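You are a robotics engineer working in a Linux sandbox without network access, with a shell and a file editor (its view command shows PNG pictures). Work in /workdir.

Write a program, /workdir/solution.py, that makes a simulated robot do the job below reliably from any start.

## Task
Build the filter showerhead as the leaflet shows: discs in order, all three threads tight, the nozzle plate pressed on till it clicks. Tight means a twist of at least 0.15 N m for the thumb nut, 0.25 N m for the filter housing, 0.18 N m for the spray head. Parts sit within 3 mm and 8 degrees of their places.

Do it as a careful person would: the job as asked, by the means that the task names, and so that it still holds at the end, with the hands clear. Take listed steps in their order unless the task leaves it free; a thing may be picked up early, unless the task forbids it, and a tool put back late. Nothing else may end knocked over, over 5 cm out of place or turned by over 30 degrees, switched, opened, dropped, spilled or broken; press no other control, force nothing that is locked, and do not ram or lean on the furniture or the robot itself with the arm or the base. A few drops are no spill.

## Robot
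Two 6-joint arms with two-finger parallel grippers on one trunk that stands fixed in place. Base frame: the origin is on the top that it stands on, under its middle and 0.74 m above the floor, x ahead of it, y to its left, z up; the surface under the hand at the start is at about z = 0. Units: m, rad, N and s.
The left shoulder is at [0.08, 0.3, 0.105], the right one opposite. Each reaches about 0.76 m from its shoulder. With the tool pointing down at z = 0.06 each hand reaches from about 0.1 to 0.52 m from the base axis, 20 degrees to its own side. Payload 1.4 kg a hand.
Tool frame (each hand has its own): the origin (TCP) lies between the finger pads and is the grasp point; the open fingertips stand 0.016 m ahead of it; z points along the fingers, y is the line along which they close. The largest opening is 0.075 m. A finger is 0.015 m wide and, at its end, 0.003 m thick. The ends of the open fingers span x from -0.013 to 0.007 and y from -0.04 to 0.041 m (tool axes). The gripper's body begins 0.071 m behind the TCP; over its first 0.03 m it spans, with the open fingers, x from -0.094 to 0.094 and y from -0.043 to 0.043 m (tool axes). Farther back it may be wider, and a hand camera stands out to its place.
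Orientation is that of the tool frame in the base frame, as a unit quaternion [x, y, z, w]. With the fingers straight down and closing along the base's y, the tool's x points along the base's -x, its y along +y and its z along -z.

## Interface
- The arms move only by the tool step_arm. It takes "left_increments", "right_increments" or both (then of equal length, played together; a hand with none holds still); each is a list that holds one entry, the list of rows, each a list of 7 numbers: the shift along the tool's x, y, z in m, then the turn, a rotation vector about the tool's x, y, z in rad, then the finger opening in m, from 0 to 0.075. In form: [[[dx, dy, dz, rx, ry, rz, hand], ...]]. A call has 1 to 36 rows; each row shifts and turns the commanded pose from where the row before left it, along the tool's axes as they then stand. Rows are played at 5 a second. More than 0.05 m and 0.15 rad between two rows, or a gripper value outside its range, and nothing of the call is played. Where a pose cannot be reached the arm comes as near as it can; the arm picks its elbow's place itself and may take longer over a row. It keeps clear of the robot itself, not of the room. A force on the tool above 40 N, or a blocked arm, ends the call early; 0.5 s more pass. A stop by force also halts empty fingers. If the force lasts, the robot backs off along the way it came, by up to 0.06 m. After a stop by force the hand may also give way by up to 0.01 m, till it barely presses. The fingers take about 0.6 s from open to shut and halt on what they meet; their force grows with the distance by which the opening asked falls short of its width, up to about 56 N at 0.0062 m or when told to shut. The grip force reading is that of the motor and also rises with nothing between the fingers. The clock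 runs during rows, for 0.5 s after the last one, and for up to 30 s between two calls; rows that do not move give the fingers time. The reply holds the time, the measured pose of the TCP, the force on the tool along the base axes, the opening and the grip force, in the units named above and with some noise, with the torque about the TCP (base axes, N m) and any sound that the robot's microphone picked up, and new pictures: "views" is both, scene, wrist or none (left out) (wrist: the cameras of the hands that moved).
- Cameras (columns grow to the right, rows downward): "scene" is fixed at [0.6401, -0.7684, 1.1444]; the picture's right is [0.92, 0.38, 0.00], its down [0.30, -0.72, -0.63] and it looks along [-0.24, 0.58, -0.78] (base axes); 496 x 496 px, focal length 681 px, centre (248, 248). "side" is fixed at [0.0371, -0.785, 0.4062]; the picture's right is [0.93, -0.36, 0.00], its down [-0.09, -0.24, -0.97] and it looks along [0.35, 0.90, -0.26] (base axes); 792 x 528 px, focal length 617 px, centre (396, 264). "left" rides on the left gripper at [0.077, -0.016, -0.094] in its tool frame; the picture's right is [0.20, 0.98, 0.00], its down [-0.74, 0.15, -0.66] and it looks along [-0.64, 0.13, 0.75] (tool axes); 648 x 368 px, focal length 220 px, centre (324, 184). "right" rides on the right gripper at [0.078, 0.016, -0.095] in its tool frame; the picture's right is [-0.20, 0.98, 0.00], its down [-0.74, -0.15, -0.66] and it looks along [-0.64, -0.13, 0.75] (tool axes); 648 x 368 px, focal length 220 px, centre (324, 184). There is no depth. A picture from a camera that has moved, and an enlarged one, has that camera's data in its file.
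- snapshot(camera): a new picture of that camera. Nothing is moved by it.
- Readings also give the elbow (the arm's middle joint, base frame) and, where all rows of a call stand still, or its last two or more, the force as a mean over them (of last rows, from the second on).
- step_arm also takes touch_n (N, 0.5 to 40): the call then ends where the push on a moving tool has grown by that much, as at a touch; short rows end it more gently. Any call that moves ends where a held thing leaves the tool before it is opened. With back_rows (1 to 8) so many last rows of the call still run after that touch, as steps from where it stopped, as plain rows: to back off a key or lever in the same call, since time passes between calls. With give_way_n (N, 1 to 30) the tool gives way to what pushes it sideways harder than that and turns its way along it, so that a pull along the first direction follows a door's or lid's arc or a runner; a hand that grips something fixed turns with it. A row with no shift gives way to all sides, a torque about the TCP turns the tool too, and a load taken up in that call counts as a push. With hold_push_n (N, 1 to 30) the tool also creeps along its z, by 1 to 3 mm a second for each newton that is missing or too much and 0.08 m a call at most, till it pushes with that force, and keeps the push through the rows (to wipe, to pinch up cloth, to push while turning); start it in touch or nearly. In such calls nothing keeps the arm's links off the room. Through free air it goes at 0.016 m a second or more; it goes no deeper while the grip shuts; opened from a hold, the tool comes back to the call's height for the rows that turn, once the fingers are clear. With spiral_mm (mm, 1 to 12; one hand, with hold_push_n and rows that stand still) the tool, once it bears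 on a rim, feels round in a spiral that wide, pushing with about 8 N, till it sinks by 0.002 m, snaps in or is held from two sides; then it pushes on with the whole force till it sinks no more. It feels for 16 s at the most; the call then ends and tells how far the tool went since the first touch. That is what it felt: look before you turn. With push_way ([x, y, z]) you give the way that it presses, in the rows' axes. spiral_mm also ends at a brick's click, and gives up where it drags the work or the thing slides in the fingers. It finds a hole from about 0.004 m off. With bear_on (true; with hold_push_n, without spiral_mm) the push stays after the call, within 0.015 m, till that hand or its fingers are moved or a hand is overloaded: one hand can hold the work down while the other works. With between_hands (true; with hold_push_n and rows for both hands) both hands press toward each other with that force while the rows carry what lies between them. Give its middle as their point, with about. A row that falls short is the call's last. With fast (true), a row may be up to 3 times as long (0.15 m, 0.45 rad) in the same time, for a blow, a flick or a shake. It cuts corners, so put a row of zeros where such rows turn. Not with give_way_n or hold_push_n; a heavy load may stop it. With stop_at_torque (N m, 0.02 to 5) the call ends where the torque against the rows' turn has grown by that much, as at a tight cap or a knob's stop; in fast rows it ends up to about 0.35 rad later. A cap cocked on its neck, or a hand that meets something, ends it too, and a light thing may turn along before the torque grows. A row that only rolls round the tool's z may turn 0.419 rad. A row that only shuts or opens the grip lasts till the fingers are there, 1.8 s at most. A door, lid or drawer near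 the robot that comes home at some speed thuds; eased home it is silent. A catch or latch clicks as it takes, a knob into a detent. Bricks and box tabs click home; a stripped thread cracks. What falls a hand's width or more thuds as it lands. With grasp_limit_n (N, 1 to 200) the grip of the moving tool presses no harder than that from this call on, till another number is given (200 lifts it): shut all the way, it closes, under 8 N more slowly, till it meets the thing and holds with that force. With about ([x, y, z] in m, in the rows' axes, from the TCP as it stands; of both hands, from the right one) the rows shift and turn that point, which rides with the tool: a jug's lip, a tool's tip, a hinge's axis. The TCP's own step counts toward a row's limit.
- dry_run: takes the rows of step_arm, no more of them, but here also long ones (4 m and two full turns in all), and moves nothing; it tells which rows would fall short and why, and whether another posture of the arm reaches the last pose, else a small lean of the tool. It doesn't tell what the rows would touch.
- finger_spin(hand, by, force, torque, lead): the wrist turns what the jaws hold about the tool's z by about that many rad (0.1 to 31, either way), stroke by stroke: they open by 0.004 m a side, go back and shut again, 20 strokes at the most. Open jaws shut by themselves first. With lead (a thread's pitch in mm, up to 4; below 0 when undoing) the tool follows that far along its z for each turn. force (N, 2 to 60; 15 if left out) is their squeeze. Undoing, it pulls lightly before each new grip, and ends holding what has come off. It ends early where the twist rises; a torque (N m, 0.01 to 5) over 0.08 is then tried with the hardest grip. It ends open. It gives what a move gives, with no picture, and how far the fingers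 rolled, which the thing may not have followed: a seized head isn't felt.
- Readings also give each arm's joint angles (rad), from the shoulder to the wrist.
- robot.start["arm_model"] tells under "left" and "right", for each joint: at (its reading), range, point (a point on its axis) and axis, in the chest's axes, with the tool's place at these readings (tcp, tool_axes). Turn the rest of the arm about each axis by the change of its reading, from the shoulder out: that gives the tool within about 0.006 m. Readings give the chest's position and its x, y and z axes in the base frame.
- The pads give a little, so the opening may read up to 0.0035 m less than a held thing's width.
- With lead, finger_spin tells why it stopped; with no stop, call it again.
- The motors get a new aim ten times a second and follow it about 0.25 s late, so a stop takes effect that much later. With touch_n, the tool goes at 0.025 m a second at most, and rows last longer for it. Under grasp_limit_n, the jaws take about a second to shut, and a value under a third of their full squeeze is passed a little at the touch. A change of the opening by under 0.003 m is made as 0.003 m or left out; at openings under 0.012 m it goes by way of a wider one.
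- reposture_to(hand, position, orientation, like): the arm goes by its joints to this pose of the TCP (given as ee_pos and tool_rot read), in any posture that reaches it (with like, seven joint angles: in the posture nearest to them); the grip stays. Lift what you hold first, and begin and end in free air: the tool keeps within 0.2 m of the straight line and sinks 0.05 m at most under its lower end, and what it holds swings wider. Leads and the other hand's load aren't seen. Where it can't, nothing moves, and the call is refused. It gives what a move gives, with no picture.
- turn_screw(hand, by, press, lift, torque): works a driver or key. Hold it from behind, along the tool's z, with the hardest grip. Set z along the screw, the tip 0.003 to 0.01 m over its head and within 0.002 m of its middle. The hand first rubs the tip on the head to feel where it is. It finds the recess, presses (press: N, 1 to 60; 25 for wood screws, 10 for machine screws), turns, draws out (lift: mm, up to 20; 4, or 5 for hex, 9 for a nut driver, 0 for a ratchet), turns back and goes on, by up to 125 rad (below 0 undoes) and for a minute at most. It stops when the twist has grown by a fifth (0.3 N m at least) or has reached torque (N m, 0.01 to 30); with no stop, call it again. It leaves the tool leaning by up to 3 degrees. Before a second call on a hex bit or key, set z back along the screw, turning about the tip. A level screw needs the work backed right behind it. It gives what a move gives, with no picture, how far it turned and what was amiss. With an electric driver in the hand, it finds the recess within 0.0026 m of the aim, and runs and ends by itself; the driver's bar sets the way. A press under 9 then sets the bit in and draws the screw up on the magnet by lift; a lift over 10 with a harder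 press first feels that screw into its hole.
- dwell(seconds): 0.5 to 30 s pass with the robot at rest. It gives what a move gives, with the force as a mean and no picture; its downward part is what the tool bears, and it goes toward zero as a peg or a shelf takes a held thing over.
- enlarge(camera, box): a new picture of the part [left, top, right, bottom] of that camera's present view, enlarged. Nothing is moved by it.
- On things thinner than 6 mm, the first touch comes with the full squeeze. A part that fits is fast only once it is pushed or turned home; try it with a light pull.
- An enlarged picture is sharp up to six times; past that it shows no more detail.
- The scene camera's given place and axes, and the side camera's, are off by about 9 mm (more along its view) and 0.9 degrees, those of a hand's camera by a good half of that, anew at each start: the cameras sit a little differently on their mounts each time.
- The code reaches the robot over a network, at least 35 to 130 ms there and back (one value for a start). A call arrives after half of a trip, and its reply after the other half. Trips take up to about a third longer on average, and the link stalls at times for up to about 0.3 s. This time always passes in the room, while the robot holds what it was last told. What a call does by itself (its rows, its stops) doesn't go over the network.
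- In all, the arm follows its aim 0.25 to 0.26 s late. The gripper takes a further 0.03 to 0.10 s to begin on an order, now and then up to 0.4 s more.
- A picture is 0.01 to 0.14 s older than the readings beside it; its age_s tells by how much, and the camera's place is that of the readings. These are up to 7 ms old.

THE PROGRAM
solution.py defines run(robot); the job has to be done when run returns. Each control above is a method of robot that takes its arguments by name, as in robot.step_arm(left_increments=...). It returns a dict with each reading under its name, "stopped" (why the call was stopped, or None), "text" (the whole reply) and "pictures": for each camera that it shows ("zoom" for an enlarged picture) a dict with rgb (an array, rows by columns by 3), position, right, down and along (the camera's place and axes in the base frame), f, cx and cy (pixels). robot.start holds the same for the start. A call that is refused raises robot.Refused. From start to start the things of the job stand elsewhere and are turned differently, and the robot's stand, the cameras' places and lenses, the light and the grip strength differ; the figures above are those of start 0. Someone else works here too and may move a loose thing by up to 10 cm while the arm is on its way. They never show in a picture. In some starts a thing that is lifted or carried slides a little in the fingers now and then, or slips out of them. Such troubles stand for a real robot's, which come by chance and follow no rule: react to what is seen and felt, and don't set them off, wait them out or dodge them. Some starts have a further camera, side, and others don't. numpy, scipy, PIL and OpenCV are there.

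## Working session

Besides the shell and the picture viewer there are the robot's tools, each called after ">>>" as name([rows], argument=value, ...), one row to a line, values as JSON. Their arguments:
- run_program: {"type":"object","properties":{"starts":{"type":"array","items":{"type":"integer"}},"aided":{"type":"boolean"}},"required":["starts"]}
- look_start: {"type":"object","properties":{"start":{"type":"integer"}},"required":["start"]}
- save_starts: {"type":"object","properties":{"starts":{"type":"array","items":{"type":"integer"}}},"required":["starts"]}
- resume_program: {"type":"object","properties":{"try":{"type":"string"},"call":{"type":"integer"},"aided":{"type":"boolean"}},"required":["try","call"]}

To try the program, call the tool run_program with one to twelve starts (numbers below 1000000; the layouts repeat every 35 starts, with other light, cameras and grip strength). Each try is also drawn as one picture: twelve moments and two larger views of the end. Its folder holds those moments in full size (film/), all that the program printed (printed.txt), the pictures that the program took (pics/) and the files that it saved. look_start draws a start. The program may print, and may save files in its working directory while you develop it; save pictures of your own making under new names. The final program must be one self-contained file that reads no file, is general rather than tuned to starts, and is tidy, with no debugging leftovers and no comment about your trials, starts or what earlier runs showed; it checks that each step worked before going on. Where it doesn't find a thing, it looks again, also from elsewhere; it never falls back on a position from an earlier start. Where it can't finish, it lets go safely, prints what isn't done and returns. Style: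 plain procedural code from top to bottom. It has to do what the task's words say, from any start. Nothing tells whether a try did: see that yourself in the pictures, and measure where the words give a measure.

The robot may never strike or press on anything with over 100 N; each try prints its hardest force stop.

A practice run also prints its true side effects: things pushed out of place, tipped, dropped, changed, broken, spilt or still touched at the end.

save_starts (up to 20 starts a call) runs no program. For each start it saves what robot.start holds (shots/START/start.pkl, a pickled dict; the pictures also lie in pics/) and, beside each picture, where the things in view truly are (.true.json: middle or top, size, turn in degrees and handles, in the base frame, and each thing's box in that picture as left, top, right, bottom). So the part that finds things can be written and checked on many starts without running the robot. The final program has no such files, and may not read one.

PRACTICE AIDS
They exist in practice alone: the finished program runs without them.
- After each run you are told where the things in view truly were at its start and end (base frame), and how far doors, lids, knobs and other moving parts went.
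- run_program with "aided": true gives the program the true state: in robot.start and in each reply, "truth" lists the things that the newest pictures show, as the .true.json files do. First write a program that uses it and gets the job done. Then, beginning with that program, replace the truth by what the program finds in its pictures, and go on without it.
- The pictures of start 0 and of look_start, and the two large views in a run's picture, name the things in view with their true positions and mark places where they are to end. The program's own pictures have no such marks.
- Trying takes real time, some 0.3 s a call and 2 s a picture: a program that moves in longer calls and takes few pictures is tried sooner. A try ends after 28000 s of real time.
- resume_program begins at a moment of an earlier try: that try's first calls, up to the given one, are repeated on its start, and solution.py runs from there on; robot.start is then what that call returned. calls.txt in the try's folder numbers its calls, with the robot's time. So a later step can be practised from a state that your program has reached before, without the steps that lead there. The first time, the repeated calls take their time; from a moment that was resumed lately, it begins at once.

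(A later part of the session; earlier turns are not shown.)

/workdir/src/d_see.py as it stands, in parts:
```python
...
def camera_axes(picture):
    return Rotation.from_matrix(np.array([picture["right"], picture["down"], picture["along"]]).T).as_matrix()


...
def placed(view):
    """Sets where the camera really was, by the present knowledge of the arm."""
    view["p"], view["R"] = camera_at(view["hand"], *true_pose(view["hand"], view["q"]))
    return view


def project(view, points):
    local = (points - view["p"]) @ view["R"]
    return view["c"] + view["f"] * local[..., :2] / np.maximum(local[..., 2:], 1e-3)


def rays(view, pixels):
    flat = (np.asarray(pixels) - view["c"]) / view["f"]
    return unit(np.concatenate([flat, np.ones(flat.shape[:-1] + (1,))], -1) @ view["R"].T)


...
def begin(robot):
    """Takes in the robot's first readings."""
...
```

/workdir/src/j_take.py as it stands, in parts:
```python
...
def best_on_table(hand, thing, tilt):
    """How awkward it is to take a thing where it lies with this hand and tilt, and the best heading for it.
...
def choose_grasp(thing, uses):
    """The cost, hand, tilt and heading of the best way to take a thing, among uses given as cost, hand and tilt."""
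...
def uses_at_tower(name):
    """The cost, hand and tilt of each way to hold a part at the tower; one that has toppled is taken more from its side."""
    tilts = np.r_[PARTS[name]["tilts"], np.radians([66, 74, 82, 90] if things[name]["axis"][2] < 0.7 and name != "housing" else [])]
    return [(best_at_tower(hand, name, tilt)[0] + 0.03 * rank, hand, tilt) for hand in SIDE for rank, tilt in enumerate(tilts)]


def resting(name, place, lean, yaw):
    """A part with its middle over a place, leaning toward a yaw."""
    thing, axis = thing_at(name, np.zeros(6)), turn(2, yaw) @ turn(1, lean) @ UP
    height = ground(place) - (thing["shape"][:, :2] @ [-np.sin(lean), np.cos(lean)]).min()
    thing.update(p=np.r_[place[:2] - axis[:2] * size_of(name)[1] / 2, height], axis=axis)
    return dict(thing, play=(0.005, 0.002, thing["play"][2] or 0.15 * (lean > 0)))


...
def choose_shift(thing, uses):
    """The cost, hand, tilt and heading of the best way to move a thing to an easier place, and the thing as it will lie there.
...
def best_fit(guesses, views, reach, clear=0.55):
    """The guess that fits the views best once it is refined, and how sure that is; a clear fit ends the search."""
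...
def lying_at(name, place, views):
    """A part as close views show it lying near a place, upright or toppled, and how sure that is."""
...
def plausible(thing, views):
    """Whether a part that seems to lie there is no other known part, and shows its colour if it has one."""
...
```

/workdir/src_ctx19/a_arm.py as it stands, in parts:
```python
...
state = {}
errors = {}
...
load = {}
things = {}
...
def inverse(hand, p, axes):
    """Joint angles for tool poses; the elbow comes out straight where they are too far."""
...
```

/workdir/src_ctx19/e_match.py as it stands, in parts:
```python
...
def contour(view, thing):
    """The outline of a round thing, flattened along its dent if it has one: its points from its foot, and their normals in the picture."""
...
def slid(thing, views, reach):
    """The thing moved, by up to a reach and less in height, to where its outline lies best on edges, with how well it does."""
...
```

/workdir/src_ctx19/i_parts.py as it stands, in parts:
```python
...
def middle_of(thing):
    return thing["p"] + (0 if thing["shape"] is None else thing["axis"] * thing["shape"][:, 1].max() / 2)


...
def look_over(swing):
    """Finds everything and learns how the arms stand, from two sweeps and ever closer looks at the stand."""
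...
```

View /tmp/v.png

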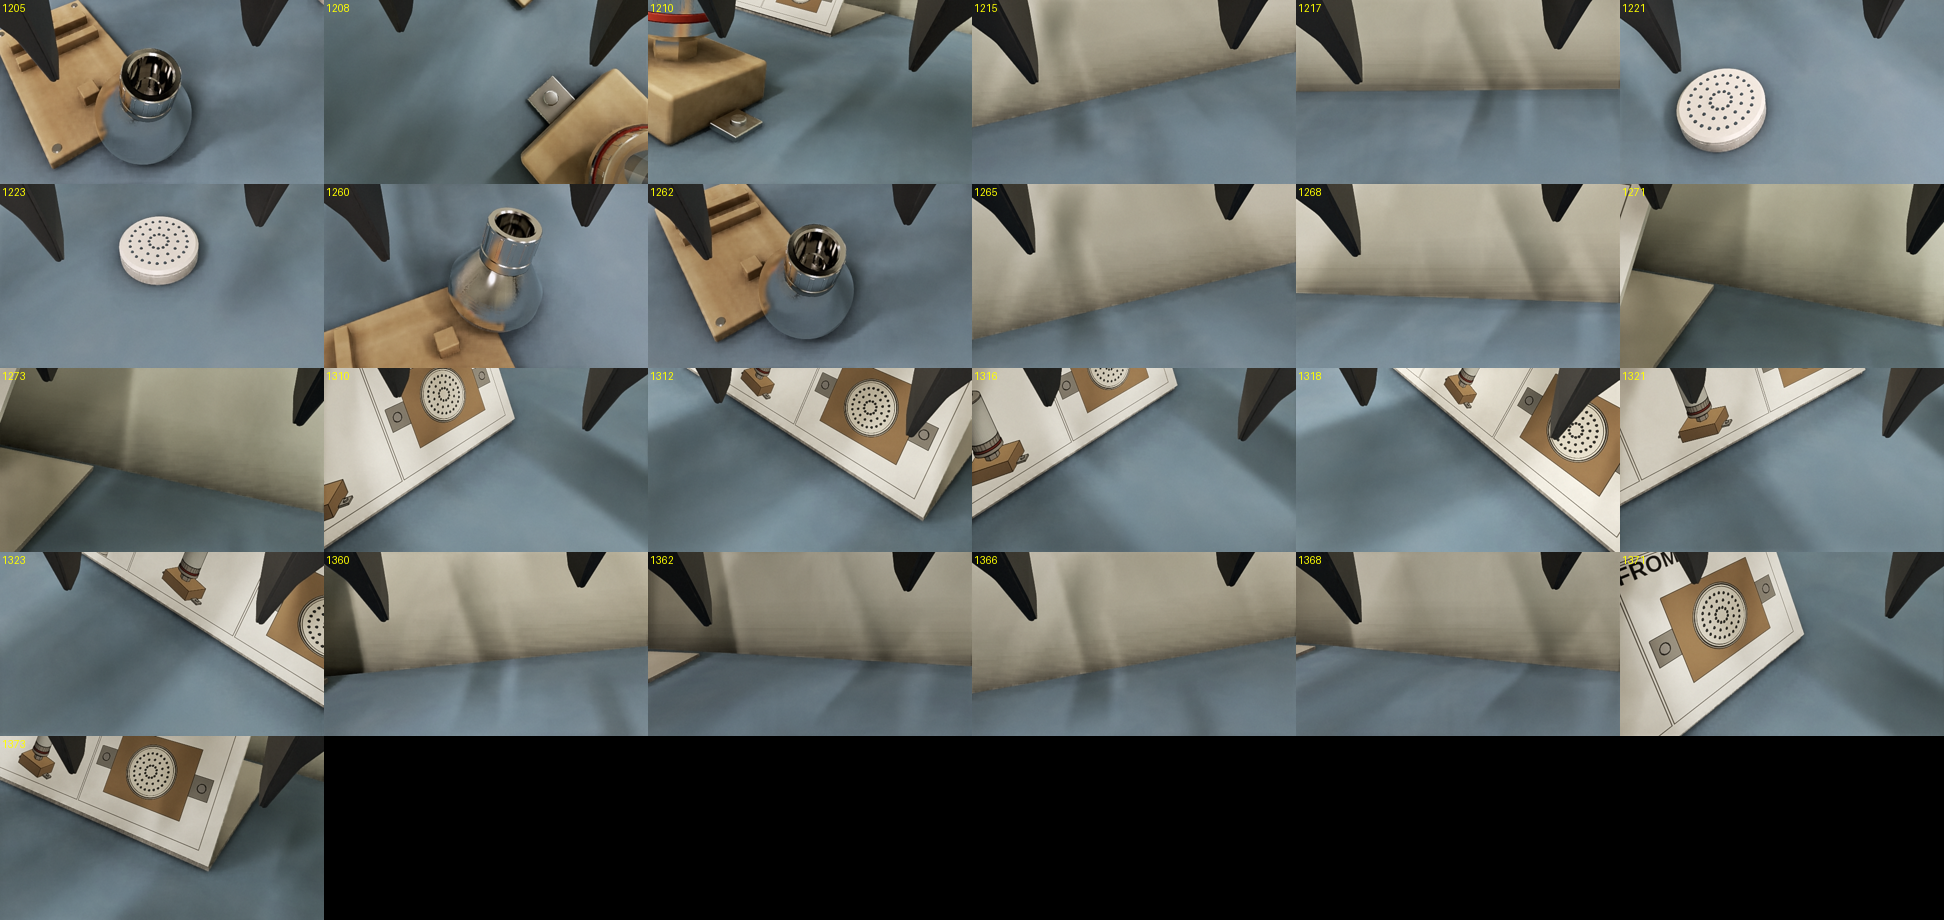

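```bash
cd /workdir && sed -n '/^def look_over/,/^def survey/p;/^def view_of/,/^def snapshot/p;/^def placed/,/^def /p;/^def slid/,/^def /p;/^def refine/,/^def /p;/^def sweep/,/^def /p;/^def looks_at_stand/,/^def /p' solution.py; ls runs/112_start1467/pics | grep png | sort -n | head -48 | tr '\n' ' ' | sed 's/.png//g'; ls -t *.py | head -24 | tr '\n' ' '; grep -l lying_at *.py
```

```text
def view_of(hand, picture):
    """A hand camera's picture, with the joint readings at which it was taken."""
    return placed({"hand": hand, "q": joints(hand), "gap": width(hand), "other": (joints(OTHER[hand]), width(OTHER[hand])),
                   "rgb": np.asarray(picture["rgb"]),
                   "f": picture["f"], "c": np.array([picture["cx"], picture["cy"]]) - 0.5})


def placed(view):
def placed(view):
    """Sets where the camera really was, by the present knowledge of the arm."""
    """Sets where the camera really was, by the present knowledge of the arm."""
    view["p"], view["R"] = camera_at(view["hand"], *true_pose(view["hand"], view["q"]))
    view["p"], view["R"] = camera_at(view["hand"], *true_pose(view["hand"], view["q"]))
    return view
    return view




def project(view, points):
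def project(view, points):
    local = (points - view["p"]) @ view["R"]
    return view["c"] + view["f"] * local[..., :2] / np.maximum(local[..., 2:], 1e-3)


def rays(view, pixels):
    flat = (np.asarray(pixels) - view["c"]) / view["f"]
    return unit(np.concatenate([flat, np.ones(flat.shape[:-1] + (1,))], -1) @ view["R"].T)


def snapshot(hand):
def slid(thing, views, reach):
    """The thing moved, by up to a reach and less in height, to where its outline lies best on edges, with how well it does."""
    moves = reach * np.stack(np.meshgrid(*[np.linspace(-1, 1, 31)] * 2, np.linspace(-0.4, 0.4, 13)), -1).reshape(-1, 31, 3)
    total = -0.1 * abs(moves[..., 2]) / reach
    for view in views:
        points, normals = (rows[::2] for rows in contour(view, thing))
        if len(points) > 5:
            middle = thing["p"] + points.mean(0)
            pixels = view["f"] * reach / norm(middle - view["p"])
            scores = on_edges(view, project(view, thing["p"] + points), normals, pixels)[1].reshape(31, 31)
            total = total + sample(np.pad(scores, 1).astype(np.float32),
                                   16 + 15 * (project(view, middle + moves) - project(view, middle)) / pixels)
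    return dict(thing, p=thing["p"] + moves.reshape(-1, 3)[total.argmax()], sure=total.max())


def edges(view, pixels, normals, reach):
def refine(things, views, reaches=(3, 2, 1), arms=False):
    """Shifts and tilts things, each by about its play, till their outlines lie on the edges in the views.

    The reaches, in mm, say how far off an edge may be in each round. With arms, the arms' errors are learnt too."""
    first = np.array([[thing["p"], thing["axis"]] for thing in things])
    play = np.array([thing["play"] for thing in things])
    frames = np.array([frame(axis) for axis in first[:, 1]])
    x = np.zeros(5 * len(things))

    def moves(x):
        x = x.reshape(-1, 5)
        return x[:, :3] * play[:, [0, 0, 1]], rot(apply(frames[:, :, :2], x[:, 3:] * play[:, 2:]))

    for reach in reaches:
        turns, found = moves(x)[1], []
        for k, thing in enumerate(things):
            for i, view in enumerate(views):
                points, normals = contour(view, thing)
                if len(points) > 5:
                    pixels = max(1.5, reach / 1000 * view["f"] / norm(view["p"] - thing["p"]))
                    at = project(view, thing["p"] + points)
                    if pixels > 8:
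                        edge, trust = edges(view, at + best_shift(view, at, normals, pixels), normals, 3 + pixels / 8)
                    else:
                        edge, trust = edges(view, at, normals, pixels)
                    weight = np.sqrt(trust * 10000 / view["f"] / (len(points) + 30))
                    found.append(np.c_[np.tile([k, i, view["f"], max(0.5, pixels / 4)], (len(points), 1)),
                                       points @ turns[k], normals, edge - view["c"], weight, trust])
        if not found:
            return np.zeros(len(things))
        found = np.vstack(found)
        (k, i), (f, scale), (weight, trust) = found[:, :2].T.astype(int), found[:, 2:4].T, found[:, 11:].T

        def off_edge(x, p, axes):
            shifts, turns = moves(x)
            local = np.einsum("ni,nij->nj", (first[:, 0] + shifts)[k] + np.einsum("nij,nj->ni", turns[k], found[:, 4:7]) - p[i], axes[i])
            return ((f[:, None] * local[:, :2] / local[:, 2:] - found[:, 9:11]) * found[:, 7:9]).sum(1)

        def misses(x, p, axes):
            return np.r_[weight * softened(off_edge(x, p, axes), scale), x]

        x = calibrate(views, misses, x) if arms else least_squares(misses, x, args=cameras(views), max_nfev=8).x
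        for thing, (p, axis), shift, turned in zip(things, first, *moves(x)):
            thing.update(p=p + shift, axis=turned @ axis)
    on_edge = trust * np.exp(-(off_edge(x, *cameras(views)) / (1.5 * scale)) ** 2)
    return np.bincount(k, on_edge, len(things)) / (np.bincount(k, minlength=len(things)) + 10)


# ---------------------------------------------------------------- finding things by their colours

def hoop(radius, z, count=12):
def sweep(hand, swing=0.0):
    """Pictures of the table from high postures."""
    views = []
    for q in (SURVEY + [swing, 0, 0, 0, 0, 0]) * [SIDE[hand], 1, 1, 1, SIDE[hand], SIDE[hand]]:
        if clearance(hand, q, obstacles()) > 0.01:
            travel(hand, q)
            views.append(snapshot(hand))
    travel(hand, REST)
    return views


def contrast(disc, views):
def looks_at_stand(height, looks, radius):
    """Pictures of the stand at a height, from each hand and from each of these looks that it can take."""
    views = []
    for hand in SIDE:
        for look in looks:
            if look_at(hand, tower_at(height), *look, [post(tower_at(0), 0.03, 0.18)]):
                views += [snapshot(hand)] + ([close_up(hand, tower_at(height), radius)] if radius else [])
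        travel(hand, REST)
    return views


def measure(views):
def look_over(swing):
    """Finds everything and learns how the arms stand, from two sweeps and ever closer looks at the stand."""
    sweeps = [sweep(hand, swing) for hand in SIDE]
    for views in sweeps:
        find_cast(views)
        find_tips(views)
    wide = sweeps[0] + sweeps[1]
    identify(wide)
    note_wall(wide)
    views = wide + looks_at_stand(0.04, ((0.2, 0.32, -0.6, -0.25), (0.2, 0.32, 0.6, -0.25)), 0)
    measure(views)
    near = looks_at_stand(0.11, ((0.6, 0.19, -0.9, -0.2), (0.85, 0.19, 0, 0), (0.6, 0.19, 0.9, -0.2)), 0.075)
    measure(views + near)
    for hand in SIDE:
        fits = [best_fit([dict(things["stand"], play=(0.003, 0.003, 0.01))], [view], 3)[1] for view in near[1::2] if view["hand"] == hand]
        if not fits or np.median(fits) < 0.48:
            raise Trouble(f"the {hand} hand's pictures do not agree on the stand")
    for name in ("board", "housing", "seal", "washer"):
        note(spot(name, views + near[::2], middle_of(things[name]), 0.025))
    note_mast(wide)
    state["views"] = [blanked(view) for view in wide]


def survey():
000_left 000_right 000_scene 000_side 005_left 007_left 009_left 012_left 015_left 017_left 020_left 022_left 026_right 029_right 031_right 033_right 036_right 038_right 041_right 043_right 048_left 050_left 054_right 057_right 061_left 062_zoom 064_left 065_zoom 068_left 069_zoom 073_right 074_zoom 076_right 077_zoom 079_right 080_zoom 087_zoom 091_zoom 110_zoom 111_zoom 114_zoom 115_zoom 127_zoom 150_zoom 157_zoom 180_zoom 185_zoom 189_zoom final_v3.py t_c.py solution.py t_b.py t_a.py mont.py final_v2.py lint.py t_fin.py final_v1.py ed8.py ed7.py t_hs.py st_fling.py st_slip.py t_cost.py ed6.py t_str.py t_ly.py t_stall3.py t_stall2.py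 t_stall.py st_stroke.py st_at.py ed6.py
final.py
final_v1.py
final_v2.py
final_v3.py
solution.py
t_f.py
```

```bash
cd /workdir && cat > replay.py <<'E'
import pickle,json,glob,os,sys,time,cv2,numpy as np,solution as S
class R:
    start=pickle.load(open('shots/0/start.pkl','rb'))
def view(run,k,h,gap=S.WIDE):
    f=glob.glob(f'runs/{run}/pics/{k:03d}_*.png')[0]; j=json.load(open(f[:-3]+'json'))
    o,m=S.state['mount'][h]; A=S.camera_axes(j)@m.T; p=np.array(j['position'])-A@o
    return S.placed(dict(hand=h,q=S.inverse(h,p,A),gap=gap,other=(S.REST,S.WIDE),rgb=cv2.imread(f)[...,::-1].copy(),f=j['f'],c=np.array([j['cx'],j['cy']])-0.5))
def surveyed(run):
    S.begin(R()); S.things.clear(); c=f'/tmp/{run}.pkl'
    if os.path.exists(c):
        s,e,t=pickle.load(open(c,'rb')); S.state.update(s); S.errors.update(e); S.things.update(t); return
    fs=sorted((int(os.path.basename(f).split('_')[0]),f.split('_')[-1][:-4]) for f in glob.glob(f'runs/{run}/pics/*.png')); V=[]
    for k,n in [x for x in fs if x[0]][:32]:
        h=n if n!='zoom' else h; V.append(view(run,k,h))
    S.sweep=lambda hand,swing=0:[v for v in V[:16] if v['hand']==hand]
    S.looks_at_stand=lambda height,looks,radius:[S.placed(v) for v in (V[20:] if radius else V[16:20])]
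    S.look_over(0)
    s={k:v for k,v in S.state.items() if k not in('robot','reply','views')}
    for h in S.SIDE: s['tips',h]=({k:x for k,x in s['tips',h][0].items() if k in('hand','q','gap','f','c')},s['tips',h][1])
    pickle.dump((s,S.errors,S.things),open(c,'wb'))
def drawn(v,t):
    im=v['rgb'].copy()
    for u in S.project(v,t['p']+S.contour(v,t)[0]): cv2.circle(im,tuple(np.round(u).astype(int)),1,(255,0,0),-1)
    return im[::-1,::-1]
if __name__=='__main__':
    run='112_start1467'; t0=time.time(); surveyed(run); print(time.time()-t0,S.things['stand']['p'],S.things['washer']['p']); rows=[]
    for ks in ((1203,1205),(1260,1262)):
        V=[view(run,k,'right') for k in ks]
        D=[S.rays(v,[324,184]) for v in V]; place=np.mean([v['p']+d*(0.022-v['p'][2])/d[2] for v,d in zip(V,D)],0)[:2]
        t,s=S.lying_at('spray head',place,V); print(ks,place,S.middle_of(t).round(4),t['axis'].round(2),s,S.plausible(t,V))
        G=[S.slid(S.resting('spray head',np.array([0.309,-0.174])+S.things['stand']['p'][:2]-[0.36,0.1],2.9,y),V,0.012) for y in np.arange(0,6.2,0.8)]
        t2,s2=S.best_fit(G,V,3,0.9); print('  truth-seeded',S.middle_of(t2).round(4),t2['axis'].round(2),s2)
        rows.append(np.hstack([drawn(v,x)[:,120:520] for x in (t,t2) for v in V]))
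    cv2.imwrite('/tmp/v.png',np.vstack(rows)[...,::-1])
E
python replay.py; cut -c1-200 t_ly.py | head -30
```

```text
84.74777555465698 [0.35628803 0.10164173 0.        ] [ 0.28641007 -0.12904117  0.01648158]
(1203, 1205) [ 0.322942   -0.16470044] [ 0.307  -0.1761  0.0387] [-0.06  0.48 -0.87] 0.304276407270763 True
  truth-seeded [ 0.3059 -0.173   0.0358] [ 0.    0.28 -0.96] 0.6231580797992535
(1260, 1262) [ 0.31231998 -0.1640815 ] [ 0.3062 -0.1768  0.0387] [-0.04  0.48 -0.87] 0.2987395087933665 True
  truth-seeded [ 0.306  -0.1729  0.0359] [-0.01  0.28 -0.96] 0.6002910901754809
from off import *
import time
fake(0)
def load_case(run,n):
    ck(sorted(glob.glob(f'/workdir/runs/{run}/ck_survey.pkl'))[0][len('/workdir/runs/'):])
    V=[fix(pickle.load(open(f,'rb'))) for f in sorted(glob.glob(f'runs/{run}/views/{n:04d}_*_again.pkl'))]
    errors.update(V[0]['errors']); return V
def spun(thing,angle):
    axis=turn(2,angle)@thing['axis']
    return dict(thing,p=thing['p']+(thing['axis']-axis)*size_of(thing['name'])[1]/2,axis=axis)
def lying2(name, place, views, spins):
    leans = {"housing": [90, 0, 50, 70, 110, 130], "flow limiter": [0, 90], "spray head": [0, 73, 180, 150, 110]}.get(name, [0, 15, 32, 55, 88])
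    levels = {ground(there): there for there in [place, *(place + hoop(8, 0)[:, :2]), place]}
    ways = [resting(name, there, lean, yaw) for there in levels.values() for lean in np.radians(leans)
            for yaw in steps(0, 2 * np.pi, 0.27 / (np.sin(lean) + 0.01))]
    reach = min(0.008 + size_of(name).max() / 2, 0.028)
    plain = [filtered(view, RINGS[name][0]) for view in views] if name in RINGS else views
    ways = [slid(way, plain, reach) for way in ways]
    ways = ways[:1] + sorted(ways[1:], key=lambda way: -way["sure"])[:6]
    out=[]
    for sp in spins:
        w=[max((slid(spun(way,a), plain, reach / 3) for a in sp),key=lambda w:w['sure']) for way in ways]
        out.append(best_fit(w, views, 100 * reach, 0.7))
    return out
if __name__=='__main__':
  for f in sorted(glob.glob('runs/*/views/*_00_again.pkl')):
    run=f.split('/')[1]; n=int(f.split('/')[-1][:4])
    if int(run[:3])<int(sys.argv[1]) or not os.path.exists(f'runs/{run}/ck_survey.pkl'): continue
    V=load_case(run,n); t=V[0]['objs'][0]; s=float(V[0]['text'].split()[-1])
    if t['name'] not in LYING or s<0.2: continue
```

View /tmp/v.png

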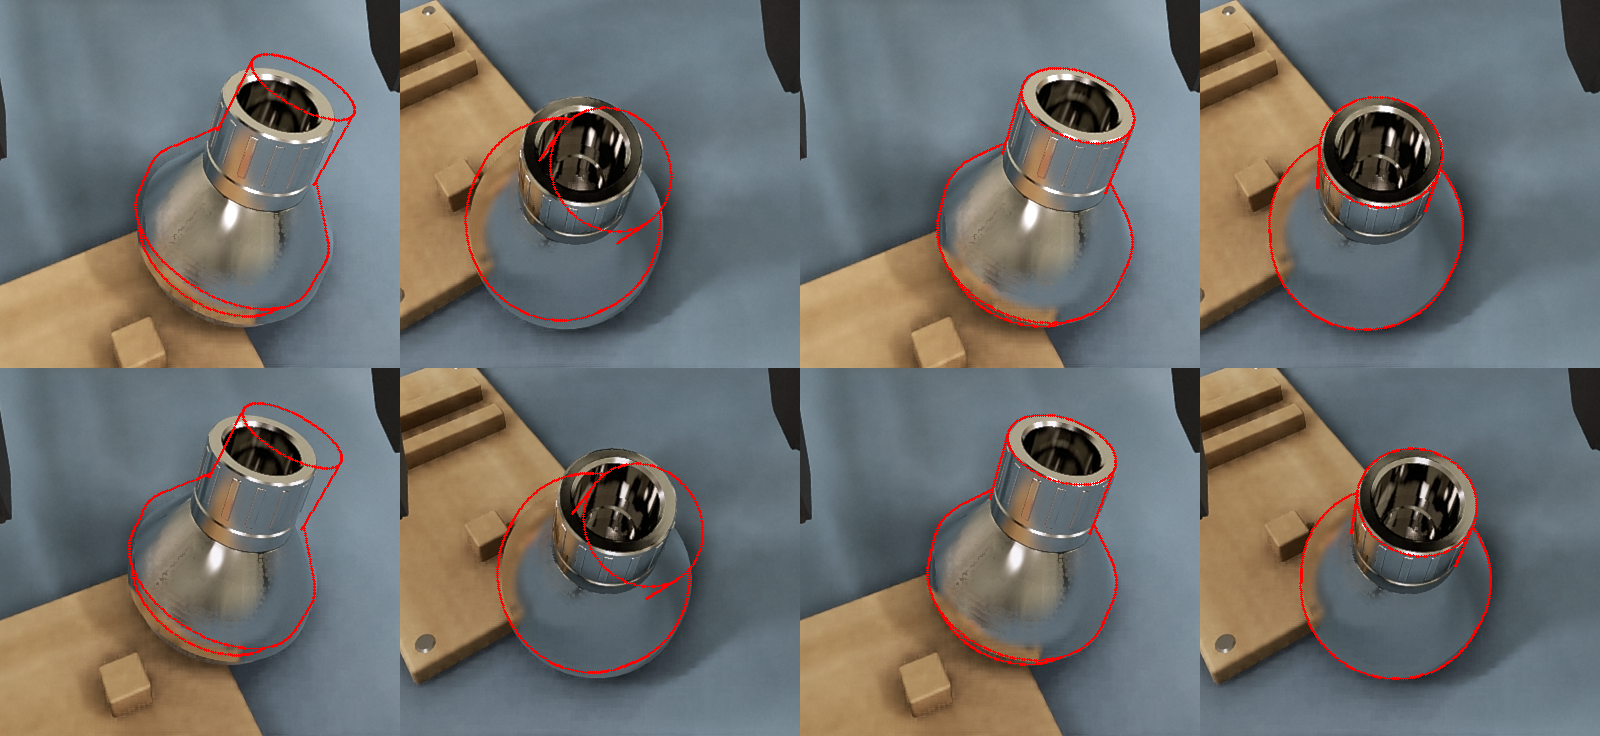

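```bash
cd /workdir && grep -n '"spray head": \[0' src/*.py && sed -n '/^def lying_at/,/^def /p' src/j_take.py && cat replay.py | head -80
```

```text
src/j_take.py:434:             "spray head": [0, 73, 180, 150, 110]}.get(name, [0, 15, 32, 55, 88])
def lying_at(name, place, views):
    """A part as close views show it lying near a place, upright or toppled, and how sure that is."""
    leans = {"housing": [90, 0, 50, 70, 110, 130], "flow limiter": [0, 90],
             "spray head": [0, 73, 180, 150, 110]}.get(name, [0, 15, 32, 55, 88])
    levels = {ground(there): there for there in [place, *(place + hoop(8, 0)[:, :2]), place]}
    ways = [resting(name, there, lean, yaw) for there in levels.values() for lean in np.radians(leans)
            for yaw in steps(0, 2 * np.pi, 0.27 / (np.sin(lean) + 0.01))]
    reach = min(0.008 + size_of(name).max() / 2, 0.028)
    plain = [filtered(view, RINGS[name][0]) for view in views] if name in RINGS else views
    ways = [slid(way, plain, reach) for way in ways]
    ways = ways[:1] + sorted(ways[1:], key=lambda way: -way["sure"])[:6]
    spins = (0, -0.09, 0.09) if name in LYING else (0,)
    ways = [max((slid(spun(way, angle), plain, reach / 3) for angle in spins), key=lambda way: way["sure"]) for way in ways]
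    thing, sure = best_fit(ways, views, 100 * reach, 0.7)
    if reversed_ends(thing, views):
        thing.update(p=thing["p"] + size_of(name)[1] * thing["axis"], axis=-thing["axis"])
    lowest = thing["p"][2] + (thing["shape"][:, :2] @ [-norm(thing["axis"][:2]), thing["axis"][2]]).min()
    return dict(thing, p=thing["p"] - min(lowest, 0) * UP), sure


def plausible(thing, views):
import pickle,json,glob,os,sys,time,cv2,numpy as np,solution as S
class R:
    start=pickle.load(open('shots/0/start.pkl','rb'))
def view(run,k,h,gap=S.WIDE):
    f=glob.glob(f'runs/{run}/pics/{k:03d}_*.png')[0]; j=json.load(open(f[:-3]+'json'))
    o,m=S.state['mount'][h]; A=S.camera_axes(j)@m.T; p=np.array(j['position'])-A@o
    return S.placed(dict(hand=h,q=S.inverse(h,p,A),gap=gap,other=(S.REST,S.WIDE),rgb=cv2.imread(f)[...,::-1].copy(),f=j['f'],c=np.array([j['cx'],j['cy']])-0.5))
def surveyed(run):
    S.begin(R()); S.things.clear(); c=f'/tmp/{run}.pkl'
    if os.path.exists(c):
        s,e,t=pickle.load(open(c,'rb')); S.state.update(s); S.errors.update(e); S.things.update(t); return
    fs=sorted((int(os.path.basename(f).split('_')[0]),f.split('_')[-1][:-4]) for f in glob.glob(f'runs/{run}/pics/*.png')); V=[]
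    for k,n in [x for x in fs if x[0]][:32]:
        h=n if n!='zoom' else h; V.append(view(run,k,h))
    S.sweep=lambda hand,swing=0:[v for v in V[:16] if v['hand']==hand]
    S.looks_at_stand=lambda height,looks,radius:[S.placed(v) for v in (V[20:] if radius else V[16:20])]
    S.look_over(0)
    s={k:v for k,v in S.state.items() if k not in('robot','reply','views')}
    for h in S.SIDE: s['tips',h]=({k:x for k,x in s['tips',h][0].items() if k in('hand','q','gap','f','c')},s['tips',h][1])
    pickle.dump((s,S.errors,S.things),open(c,'wb'))
def drawn(v,t):
    im=v['rgb'].copy()
    for u in S.project(v,t['p']+S.contour(v,t)[0]): cv2.circle(im,tuple(np.round(u).astype(int)),1,(255,0,0),-1)
    return im[::-1,::-1]
if __name__=='__main__':
    run='112_start1467'; t0=time.time(); surveyed(run); print(time.time()-t0,S.things['stand']['p'],S.things['washer']['p']); rows=[]
    for ks in ((1203,1205),(1260,1262)):
        V=[view(run,k,'right') for k in ks]
        D=[S.rays(v,[324,184]) for v in V]; place=np.mean([v['p']+d*(0.022-v['p'][2])/d[2] for v,d in zip(V,D)],0)[:2]
        t,s=S.lying_at('spray head',place,V); print(ks,place,S.middle_of(t).round(4),t['axis'].round(2),s,S.plausible(t,V))
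        G=[S.slid(S.resting('spray head',np.array([0.309,-0.174])+S.things['stand']['p'][:2]-[0.36,0.1],2.9,y),V,0.012) for y in np.arange(0,6.2,0.8)]
        t2,s2=S.best_fit(G,V,3,0.9); print('  truth-seeded',S.middle_of(t2).round(4),t2['axis'].round(2),s2)
        rows.append(np.hstack([drawn(v,x)[:,120:520] for x in (t,t2) for v in V]))
    cv2.imwrite('/tmp/v.png',np.vstack(rows)[...,::-1])
```

```bash
cd /workdir && sed -i 's/"spray head": \[0, 73, 180, 150, 110\]/"spray head": [0, 15, 73, 180, 165, 150, 110]/' src/j_take.py && python mkfinal.py && python lint.py; time python replay.py; sed -n '/^def choose_shift/,/^def /p;/^def choose_grasp/,/^def /p' src/j_take.py; grep -n '^def ' src/j_take.py; cat runs/112_start1467/printed.txt
```

```text
2246 lines; longest 142
duplicates []
undefined top z
undefined top side
undefined top y
undefined top radius
checked
0.00251007080078125 [0.35628803 0.10164173 0.        ] [ 0.28641007 -0.12904117  0.01648158]
(1203, 1205) [ 0.322942   -0.16470044] [ 0.3059 -0.173   0.0364] [ 0.    0.28 -0.96] 0.6231867302171437 True
  truth-seeded [ 0.3059 -0.173   0.0358] [ 0.    0.28 -0.96] 0.6231580797992535
(1260, 1262) [ 0.31231998 -0.1640815 ] [ 0.306  -0.1729  0.0364] [-0.01  0.28 -0.96] 0.6039124602193415 True
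  truth-seeded [ 0.306  -0.1729  0.0359] [-0.01  0.28 -0.96] 0.6002910901754809
def choose_grasp(thing, uses):
    """The cost, hand, tilt and heading of the best way to take a thing, among uses given as cost, hand and tilt."""
    best = np.inf, None, None, None
    for use, hand, tilt in sorted(uses):
        if use < best[0]:
            cost, heading = best_on_table(hand, thing, tilt)
            best = (use + cost, hand, tilt, heading) if use + cost < best[0] else best
    return best


def uses_at_tower(name):
def choose_shift(thing, uses):
    """The cost, hand, tilt and heading of the best way to move a thing to an easier place, and the thing as it will lie there.

    A long one that stands on its top is tipped just far enough to settle on its side."""
    lean, tilts = 0, np.r_[-28, -20:41:10, 44, 47, 50, 52]
    if thing["name"] in LYING and thing["axis"][2] < 0.7:
        lean, tilts = (1.78, [224, 227, 230]) if thing["axis"][2] < -0.7 else (LYING[thing["name"]], np.r_[60:131:10, -110:-39:10])
    elif thing["axis"][2] < -0.7:
        lean, tilts = np.pi, 180 + tilts[tilts > 0]
    picks = sorted((*best_on_table(hand, thing, tilt), hand, tilt) for hand in SIDE for tilt in np.radians(tilts))[:4]
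    best = np.inf, None, None, None, None
    for laid in free_places(thing["name"], lean):
        cost, hand, tilt, _ = choose_grasp(laid, [(cost, hand, tilt) for cost, _, hand, tilt in picks])
        if cost < best[0]:
            cost += min(choose_grasp(laid, [use for use in uses if use[0] + cost < best[0]])[0], 5)
        if cost < best[0]:
            best = cost, hand, tilt, best_on_table(hand, thing, tilt)[1], laid
    return best


def best_fit(guesses, views, reach, clear=0.55):
5:def fitting(entry, lands, seat, tips, beyond, grip, tilts):
41:def size_of(name):
46:def span_of(name):
52:def gap_for(name):
56:def tower_at(height):
60:def hold_pose(name, p, axis, heading, tilt):
74:def ways_up(hand, p):
82:def way_costs(hand, name, p, axes):
86:def way_up(hand, name, p, axes):
90:def clear_height(name):
95:def around_tower(name):
101:def heading_costs(hand, name, p, axes, gap):
108:def best_at_tower(hand, name, tilt):
114:def best_on_table(hand, thing, tilt):
132:def choose_grasp(thing, uses):
142:def uses_at_tower(name):
148:def resting(name, place, lean, yaw):
156:def free_places(name, lean):
169:def choose_shift(thing, uses):
189:def best_fit(guesses, views, reach, clear=0.55):
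200:def seen_closely(hand, thing, reach, least):
217:def holding(hand, name):
222:def grip(hand, name, force):
232:def keep_in_hand(hand, thing):
242:def in_hand(hand):
248:def let_go(hand):
253:def stand_by(hand):
259:def lift(hand, way, axes):
265:def take(name, hand, tilt, heading, least):
300:def carry_pose(hand, goal, axes=None, axis=UP):
308:def lay_down(hand, laid, tilt):
321:def put_aside(hand):
333:def hand_over(giver):
356:def nudge(name):
382:def make_room(name):
393:def suspects(name, views, middle, reach, earlier, cleared):
411:def reversed_ends(thing, views):
425:def spun(thing, angle):
431:def lying_at(name, place, views):
451:def plausible(thing, views):
460:def looks_at(name, place, distance, radius):
471:def find_again(name, place, last=False):
496:def fetch(name):
A mishap: the housing slipped out of the fingers.
A mishap: the spray head slipped out of the fingers.
Stopped: the spray head is nowhere to be seen. Not done: spray head, nozzle plate.
real	0m10.980s
user	0m11.704s
sys	0m0.326s
```

```bash
cd /workdir && sed -n '/^def find_again/,$p' src/j_take.py && cat > /tmp/chk.py <<'E'
import sys,time; sys.path.insert(0,'/workdir')
import numpy as np, solution as S, replay as R
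run='112_start1467'; R.surveyed(run)
V=[R.view(run,k,'right') for k in (1203,1205)]
t,s=S.lying_at('spray head',np.array([0.3229,-0.1647]),V)
print(list(S.things))
for n in list(S.things):
    if n in S.RINGS or n in ('housing','flow limiter','thumb nut'):
        if n!='nozzle plate': S.things.pop(n)
S.things['spray head']=t
print(list(S.things), S.state.keys())
t0=time.time()
try:
    uses=S.uses_at_tower('spray head')
    print(S.choose_grasp(t,uses), time.time()-t0)
    r=S.choose_shift(t,uses); print(r[:4], r[4] and r[4]['p'], time.time()-t0)
except Exception as e:
    import traceback; traceback.print_exc()
E
timeout 120 python /tmp/chk.py
```

```text
def find_again(name, place, last=False):
    """Looks for a part near a place, all over the table and under the spray head, makes sure of it from close by and notes how it lies."""
    cleared = []
    for swing, earlier in ((None, state["views"]), (0, state["views"]), (-0.15, state["views"]), (0.1, [])):
        if swing is None:
            views = looks_at(name, place * [1, 1, 0], 0.3, 1)
            places = suspects(name, views, place, 0.22, earlier, []) if views else []
            places += [place[:2]] * all(norm(other - place[:2]) > 0.015 for other in places + [tower_at(0)[:2]])
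        else:
            places = suspects(name, sweep("left", swing) + sweep("right", swing), TABLE, 0.62, earlier, cleared)
            cleared += places
        for there in places:
            close = looks_at(name, middle_of(resting(name, there, LYING.get(name, 0), 0)), 0.16, max(size_of(name) * [1, 0.5]) + 0.025)
            thing, sure = lying_at(name, there, close) if close else (None, 0)
            for k, view in enumerate(close): trace("again", view, [thing], f"{name} {sure:.2f}", n=k)  # dev
            if close: say("  found", round(sure, 2), np.round(middle_of(thing) * 1000), thing["axis"].round(2))  # dev
            if sure > {"housing": 0.27, "spray head": 0.44}.get(name, 0.4) and plausible(thing, close):
                return note(thing)
    if last or name in ("housing", "spray head", "nozzle plate"):
        raise Missing(f"the {name} is nowhere to be seen")
    note(resting(name, middle_of(things["spray head"]), 0, 0))
    make_room(name)
    find_again(name, things[name]["p"], True)


def fetch(name):
    """Takes a part in a way that suits the tower, first moving it or turning it over if need be; gives the hand and its tilt."""
    bearable = 0.6
    for count in range(8):
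        upside_down = name not in LYING and things[name]["axis"][2] < -0.7
        uses = [(tilt, hand, np.pi + tilt) for hand in SIDE for tilt in (0.02, 0.17, 0.34)] if upside_down else uses_at_tower(name)
        cost, hand, tilt, heading = choose_grasp(things[name], uses)
        shift, laid = choose_shift(things[name], uses) if cost > bearable else (np.inf,), None
        say(name, hand, round(cost, 2), "shift", shift[:2])  # dev
        if shift[0] + 0.2 < cost:
            cost, hand, tilt, heading, laid = shift
        if np.isinf(cost):
            make_room(name)
            continue
        stand_by(OTHER[hand])
        say("  take", np.degrees([tilt, heading]).round(), np.round(things[name]["p"] * 1000), np.round(things[name]["axis"], 2))  # dev
        take(name, hand, tilt, heading, (0.38 if name == "housing" else 0.44) - min(0.06 * count, 0.14))
        if not len(load[hand]):
            tried.append((name, heading))
        elif laid:
            lay_down(hand, laid, tilt)
            travel(hand, REST)
            bearable = 3
        elif upside_down:
            put_aside(hand_over(hand))
        else:
            return hand, tilt
    raise Trouble(f"the {name} could not be picked up")
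['leaflet', 'board', 'stand', 'second mesh', 'nozzle plate', 'first mesh', 'calcium disc', 'thumb nut', 'copper disc', 'spray head', 'clay disc', 'carbon disc', 'zeolite disc', 'flow limiter', 'housing', 'seal', 'washer', 'wall']
['leaflet', 'board', 'stand', 'second mesh', 'nozzle plate', 'first mesh', 'calcium disc', 'copper disc', 'spray head', 'clay disc', 'carbon disc', 'zeolite disc', 'wall'] dict_keys(['robot', 'reply', 'mount', 'lens', 'mast', 'shunned', 'clicked', ('cast', 'left'), ('tips', 'left'), ('cast', 'right'), ('tips', 'right')])
(inf, None, None, None) 0.15572476387023926Traceback (most recent call last):
  File "/tmp/chk.py", line 16, in <module>
    r=S.choose_shift(t,uses); print(r[:4], r[4] and r[4]['p'], time.time()-t0)
  File "/workdir/solution.py", line 1463, in choose_shift
    for laid in free_places(thing["name"], lean):
                ~~~~~~~~~~~^^^^^^^^^^^^^^^^^^^^^
  File "/workdir/solution.py", line 1444, in free_places
    room[share(state["views"], "odd", around).mean(-1) > 0.45] = 0
               ~~~~~^^^^^^^^^
KeyError: 'views'
```

```bash
cd /workdir && cat > /tmp/chk.py <<'E'
import sys,time,glob,os; sys.path.insert(0,'/workdir')
import numpy as np, solution as S, replay as R
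run='112_start1467'; R.surveyed(run)
V=[R.view(run,k,'right') for k in (1203,1205)]
t,s=S.lying_at('spray head',np.array([0.3229,-0.1647]),V)
for n in list(S.things):
    if n not in ('leaflet','board','stand','nozzle plate','spray head','wall'): S.things.pop(n)
S.things['spray head']=t
S.state['views']=[]
S.share=lambda views,what,around: np.zeros(around.shape[:-1])
t0=time.time()
uses=S.uses_at_tower('spray head')
print(S.choose_grasp(t,uses), time.time()-t0)
r=S.choose_shift(t,uses); print(r[:4], r[4] and r[4]['p'], time.time()-t0)
for h in S.SIDE:
    print(h,[(d,np.round(S.best_on_table(h,t,np.radians(d))[0],2)) for d in (200,210,220,224,227,230,235,240,250)])
E
timeout 120 python /tmp/chk.py; sed -n '/^def nudge/,/^def suspects/p' src/j_take.py
```

```text
(inf, None, None, None) 0.13707613945007324
(np.float64(0.6161647238995345), 'left', np.float64(4.014257279586958), np.float64(-1.5707963267948966)) [0.3        0.32967591 0.03947864] 2.6829349994659424
left [(200, np.float64(inf)), (210, np.float64(inf)), (220, np.float64(1.09)), (224, np.float64(0.68)), (227, np.float64(0.42)), (230, np.float64(0.25)), (235, np.float64(0.09)), (240, np.float64(0.02)), (250, np.float64(4.29))]
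right [(200, np.float64(0.03)), (210, np.float64(0.03)), (220, np.float64(0.51)), (224, np.float64(0.61)), (227, np.float64(0.62)), (230, np.float64(0.7)), (235, np.float64(0.75)), (240, np.float64(0.81)), (250, np.float64(inf))]
def nudge(name):
    """Rolls or drags a part that lies too close to something toward the open table, with the shut fingertips on its top."""
    middle, axis, (radius, height), posts = middle_of(things[name]), things[name]["axis"], size_of(name), obstacles(name)
    rolls, top, angles = abs(axis[2]) < 0.4, radius * norm(axis[:2]) + height / 2 * abs(axis[2]), np.c_[np.r_[-0.15, -0.15:0.9:0.1, 0.85]]
    outs = np.outer([1, -1], unit(np.cross(axis, UP))) if rolls else hoop(1000, 0, 24)
    out = outs[beside(middle + 0.05 * outs, posts).min(-1).argmax()]
    heights = top - rolls * radius * (1 - np.cos(angles)) - min(0.002 + top / 5, 0.006)
    heights[[0, -1]] = top + 0.03
    axes = np.vstack([tool_axes(HEADINGS, tilt) for tilt in (-0.3, 0, 0.3, 0.7, 1, 1.15)])
    p = middle + max(radius, 0.015) * (angles + np.sin(angles)) * out + heights * UP - (axes @ CORNER)[:, None]
    costs = {hand: awkwardness(hand, p, axes[:, None], posts, 0) + 0.2 * axes[:, :, 2] @ out for hand in SIDE}
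    hand = min(SIDE, key=lambda hand: costs[hand].min())
    k = costs[hand].argmin()
    say("  nudge", hand, costs[hand][k], axes[k, :, 2], out)  # dev
    if np.isinf(costs[hand][k]):
        raise Trouble(f"neither hand can take the {name}")
    travel(OTHER[hand], REST)
    fingers(hand, 0)
    travel(hand, joints_for(hand, p[k, 0], axes[k]))
    sink(hand, p[k, 1], axes[k])
    follow(hand, joints_for(hand, p[k, 2:-1], axes[k]), 2)
    glide(hand, p[k, -1], axes[k])
    fingers(hand, WIDE)
    find_again(name, middle + 0.03 * out)


def make_room(name):
    """Moves a taller loose part away from beside a part, or else the part itself away from what it lies against."""
    for other in PARTS:
        gap = beside(middle_of(things[name]), np.array(things[other]["posts"])).min() - size_of(name)[0]
        if other not in built and size_of(other)[1] > size_of(name)[1] and gap < 0.012:
            hand = fetch(other)[0]
            put_aside(hand)
            return travel(hand, REST)
    nudge(name)


def suspects(name, views, middle, reach, earlier, cleared):
```

```bash
cd /workdir && cp solution.py final_v4.py && diff final_v3.py final_v4.py; python -c "import solution" && df -h /workdir | tail -1 && free -g | head -2
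```

```text
1711c1711
<              "spray head": [0, 73, 180, 150, 110]}.get(name, [0, 15, 32, 55, 88])
---
>              "spray head": [0, 15, 73, 180, 165, 150, 110]}.get(name, [0, 15, 32, 55, 88])
/dev/vda        252G   20G   63G  24% /
               total        used        free      shared  buff/cache   available
Mem:               3           0           3           0           0           3
```

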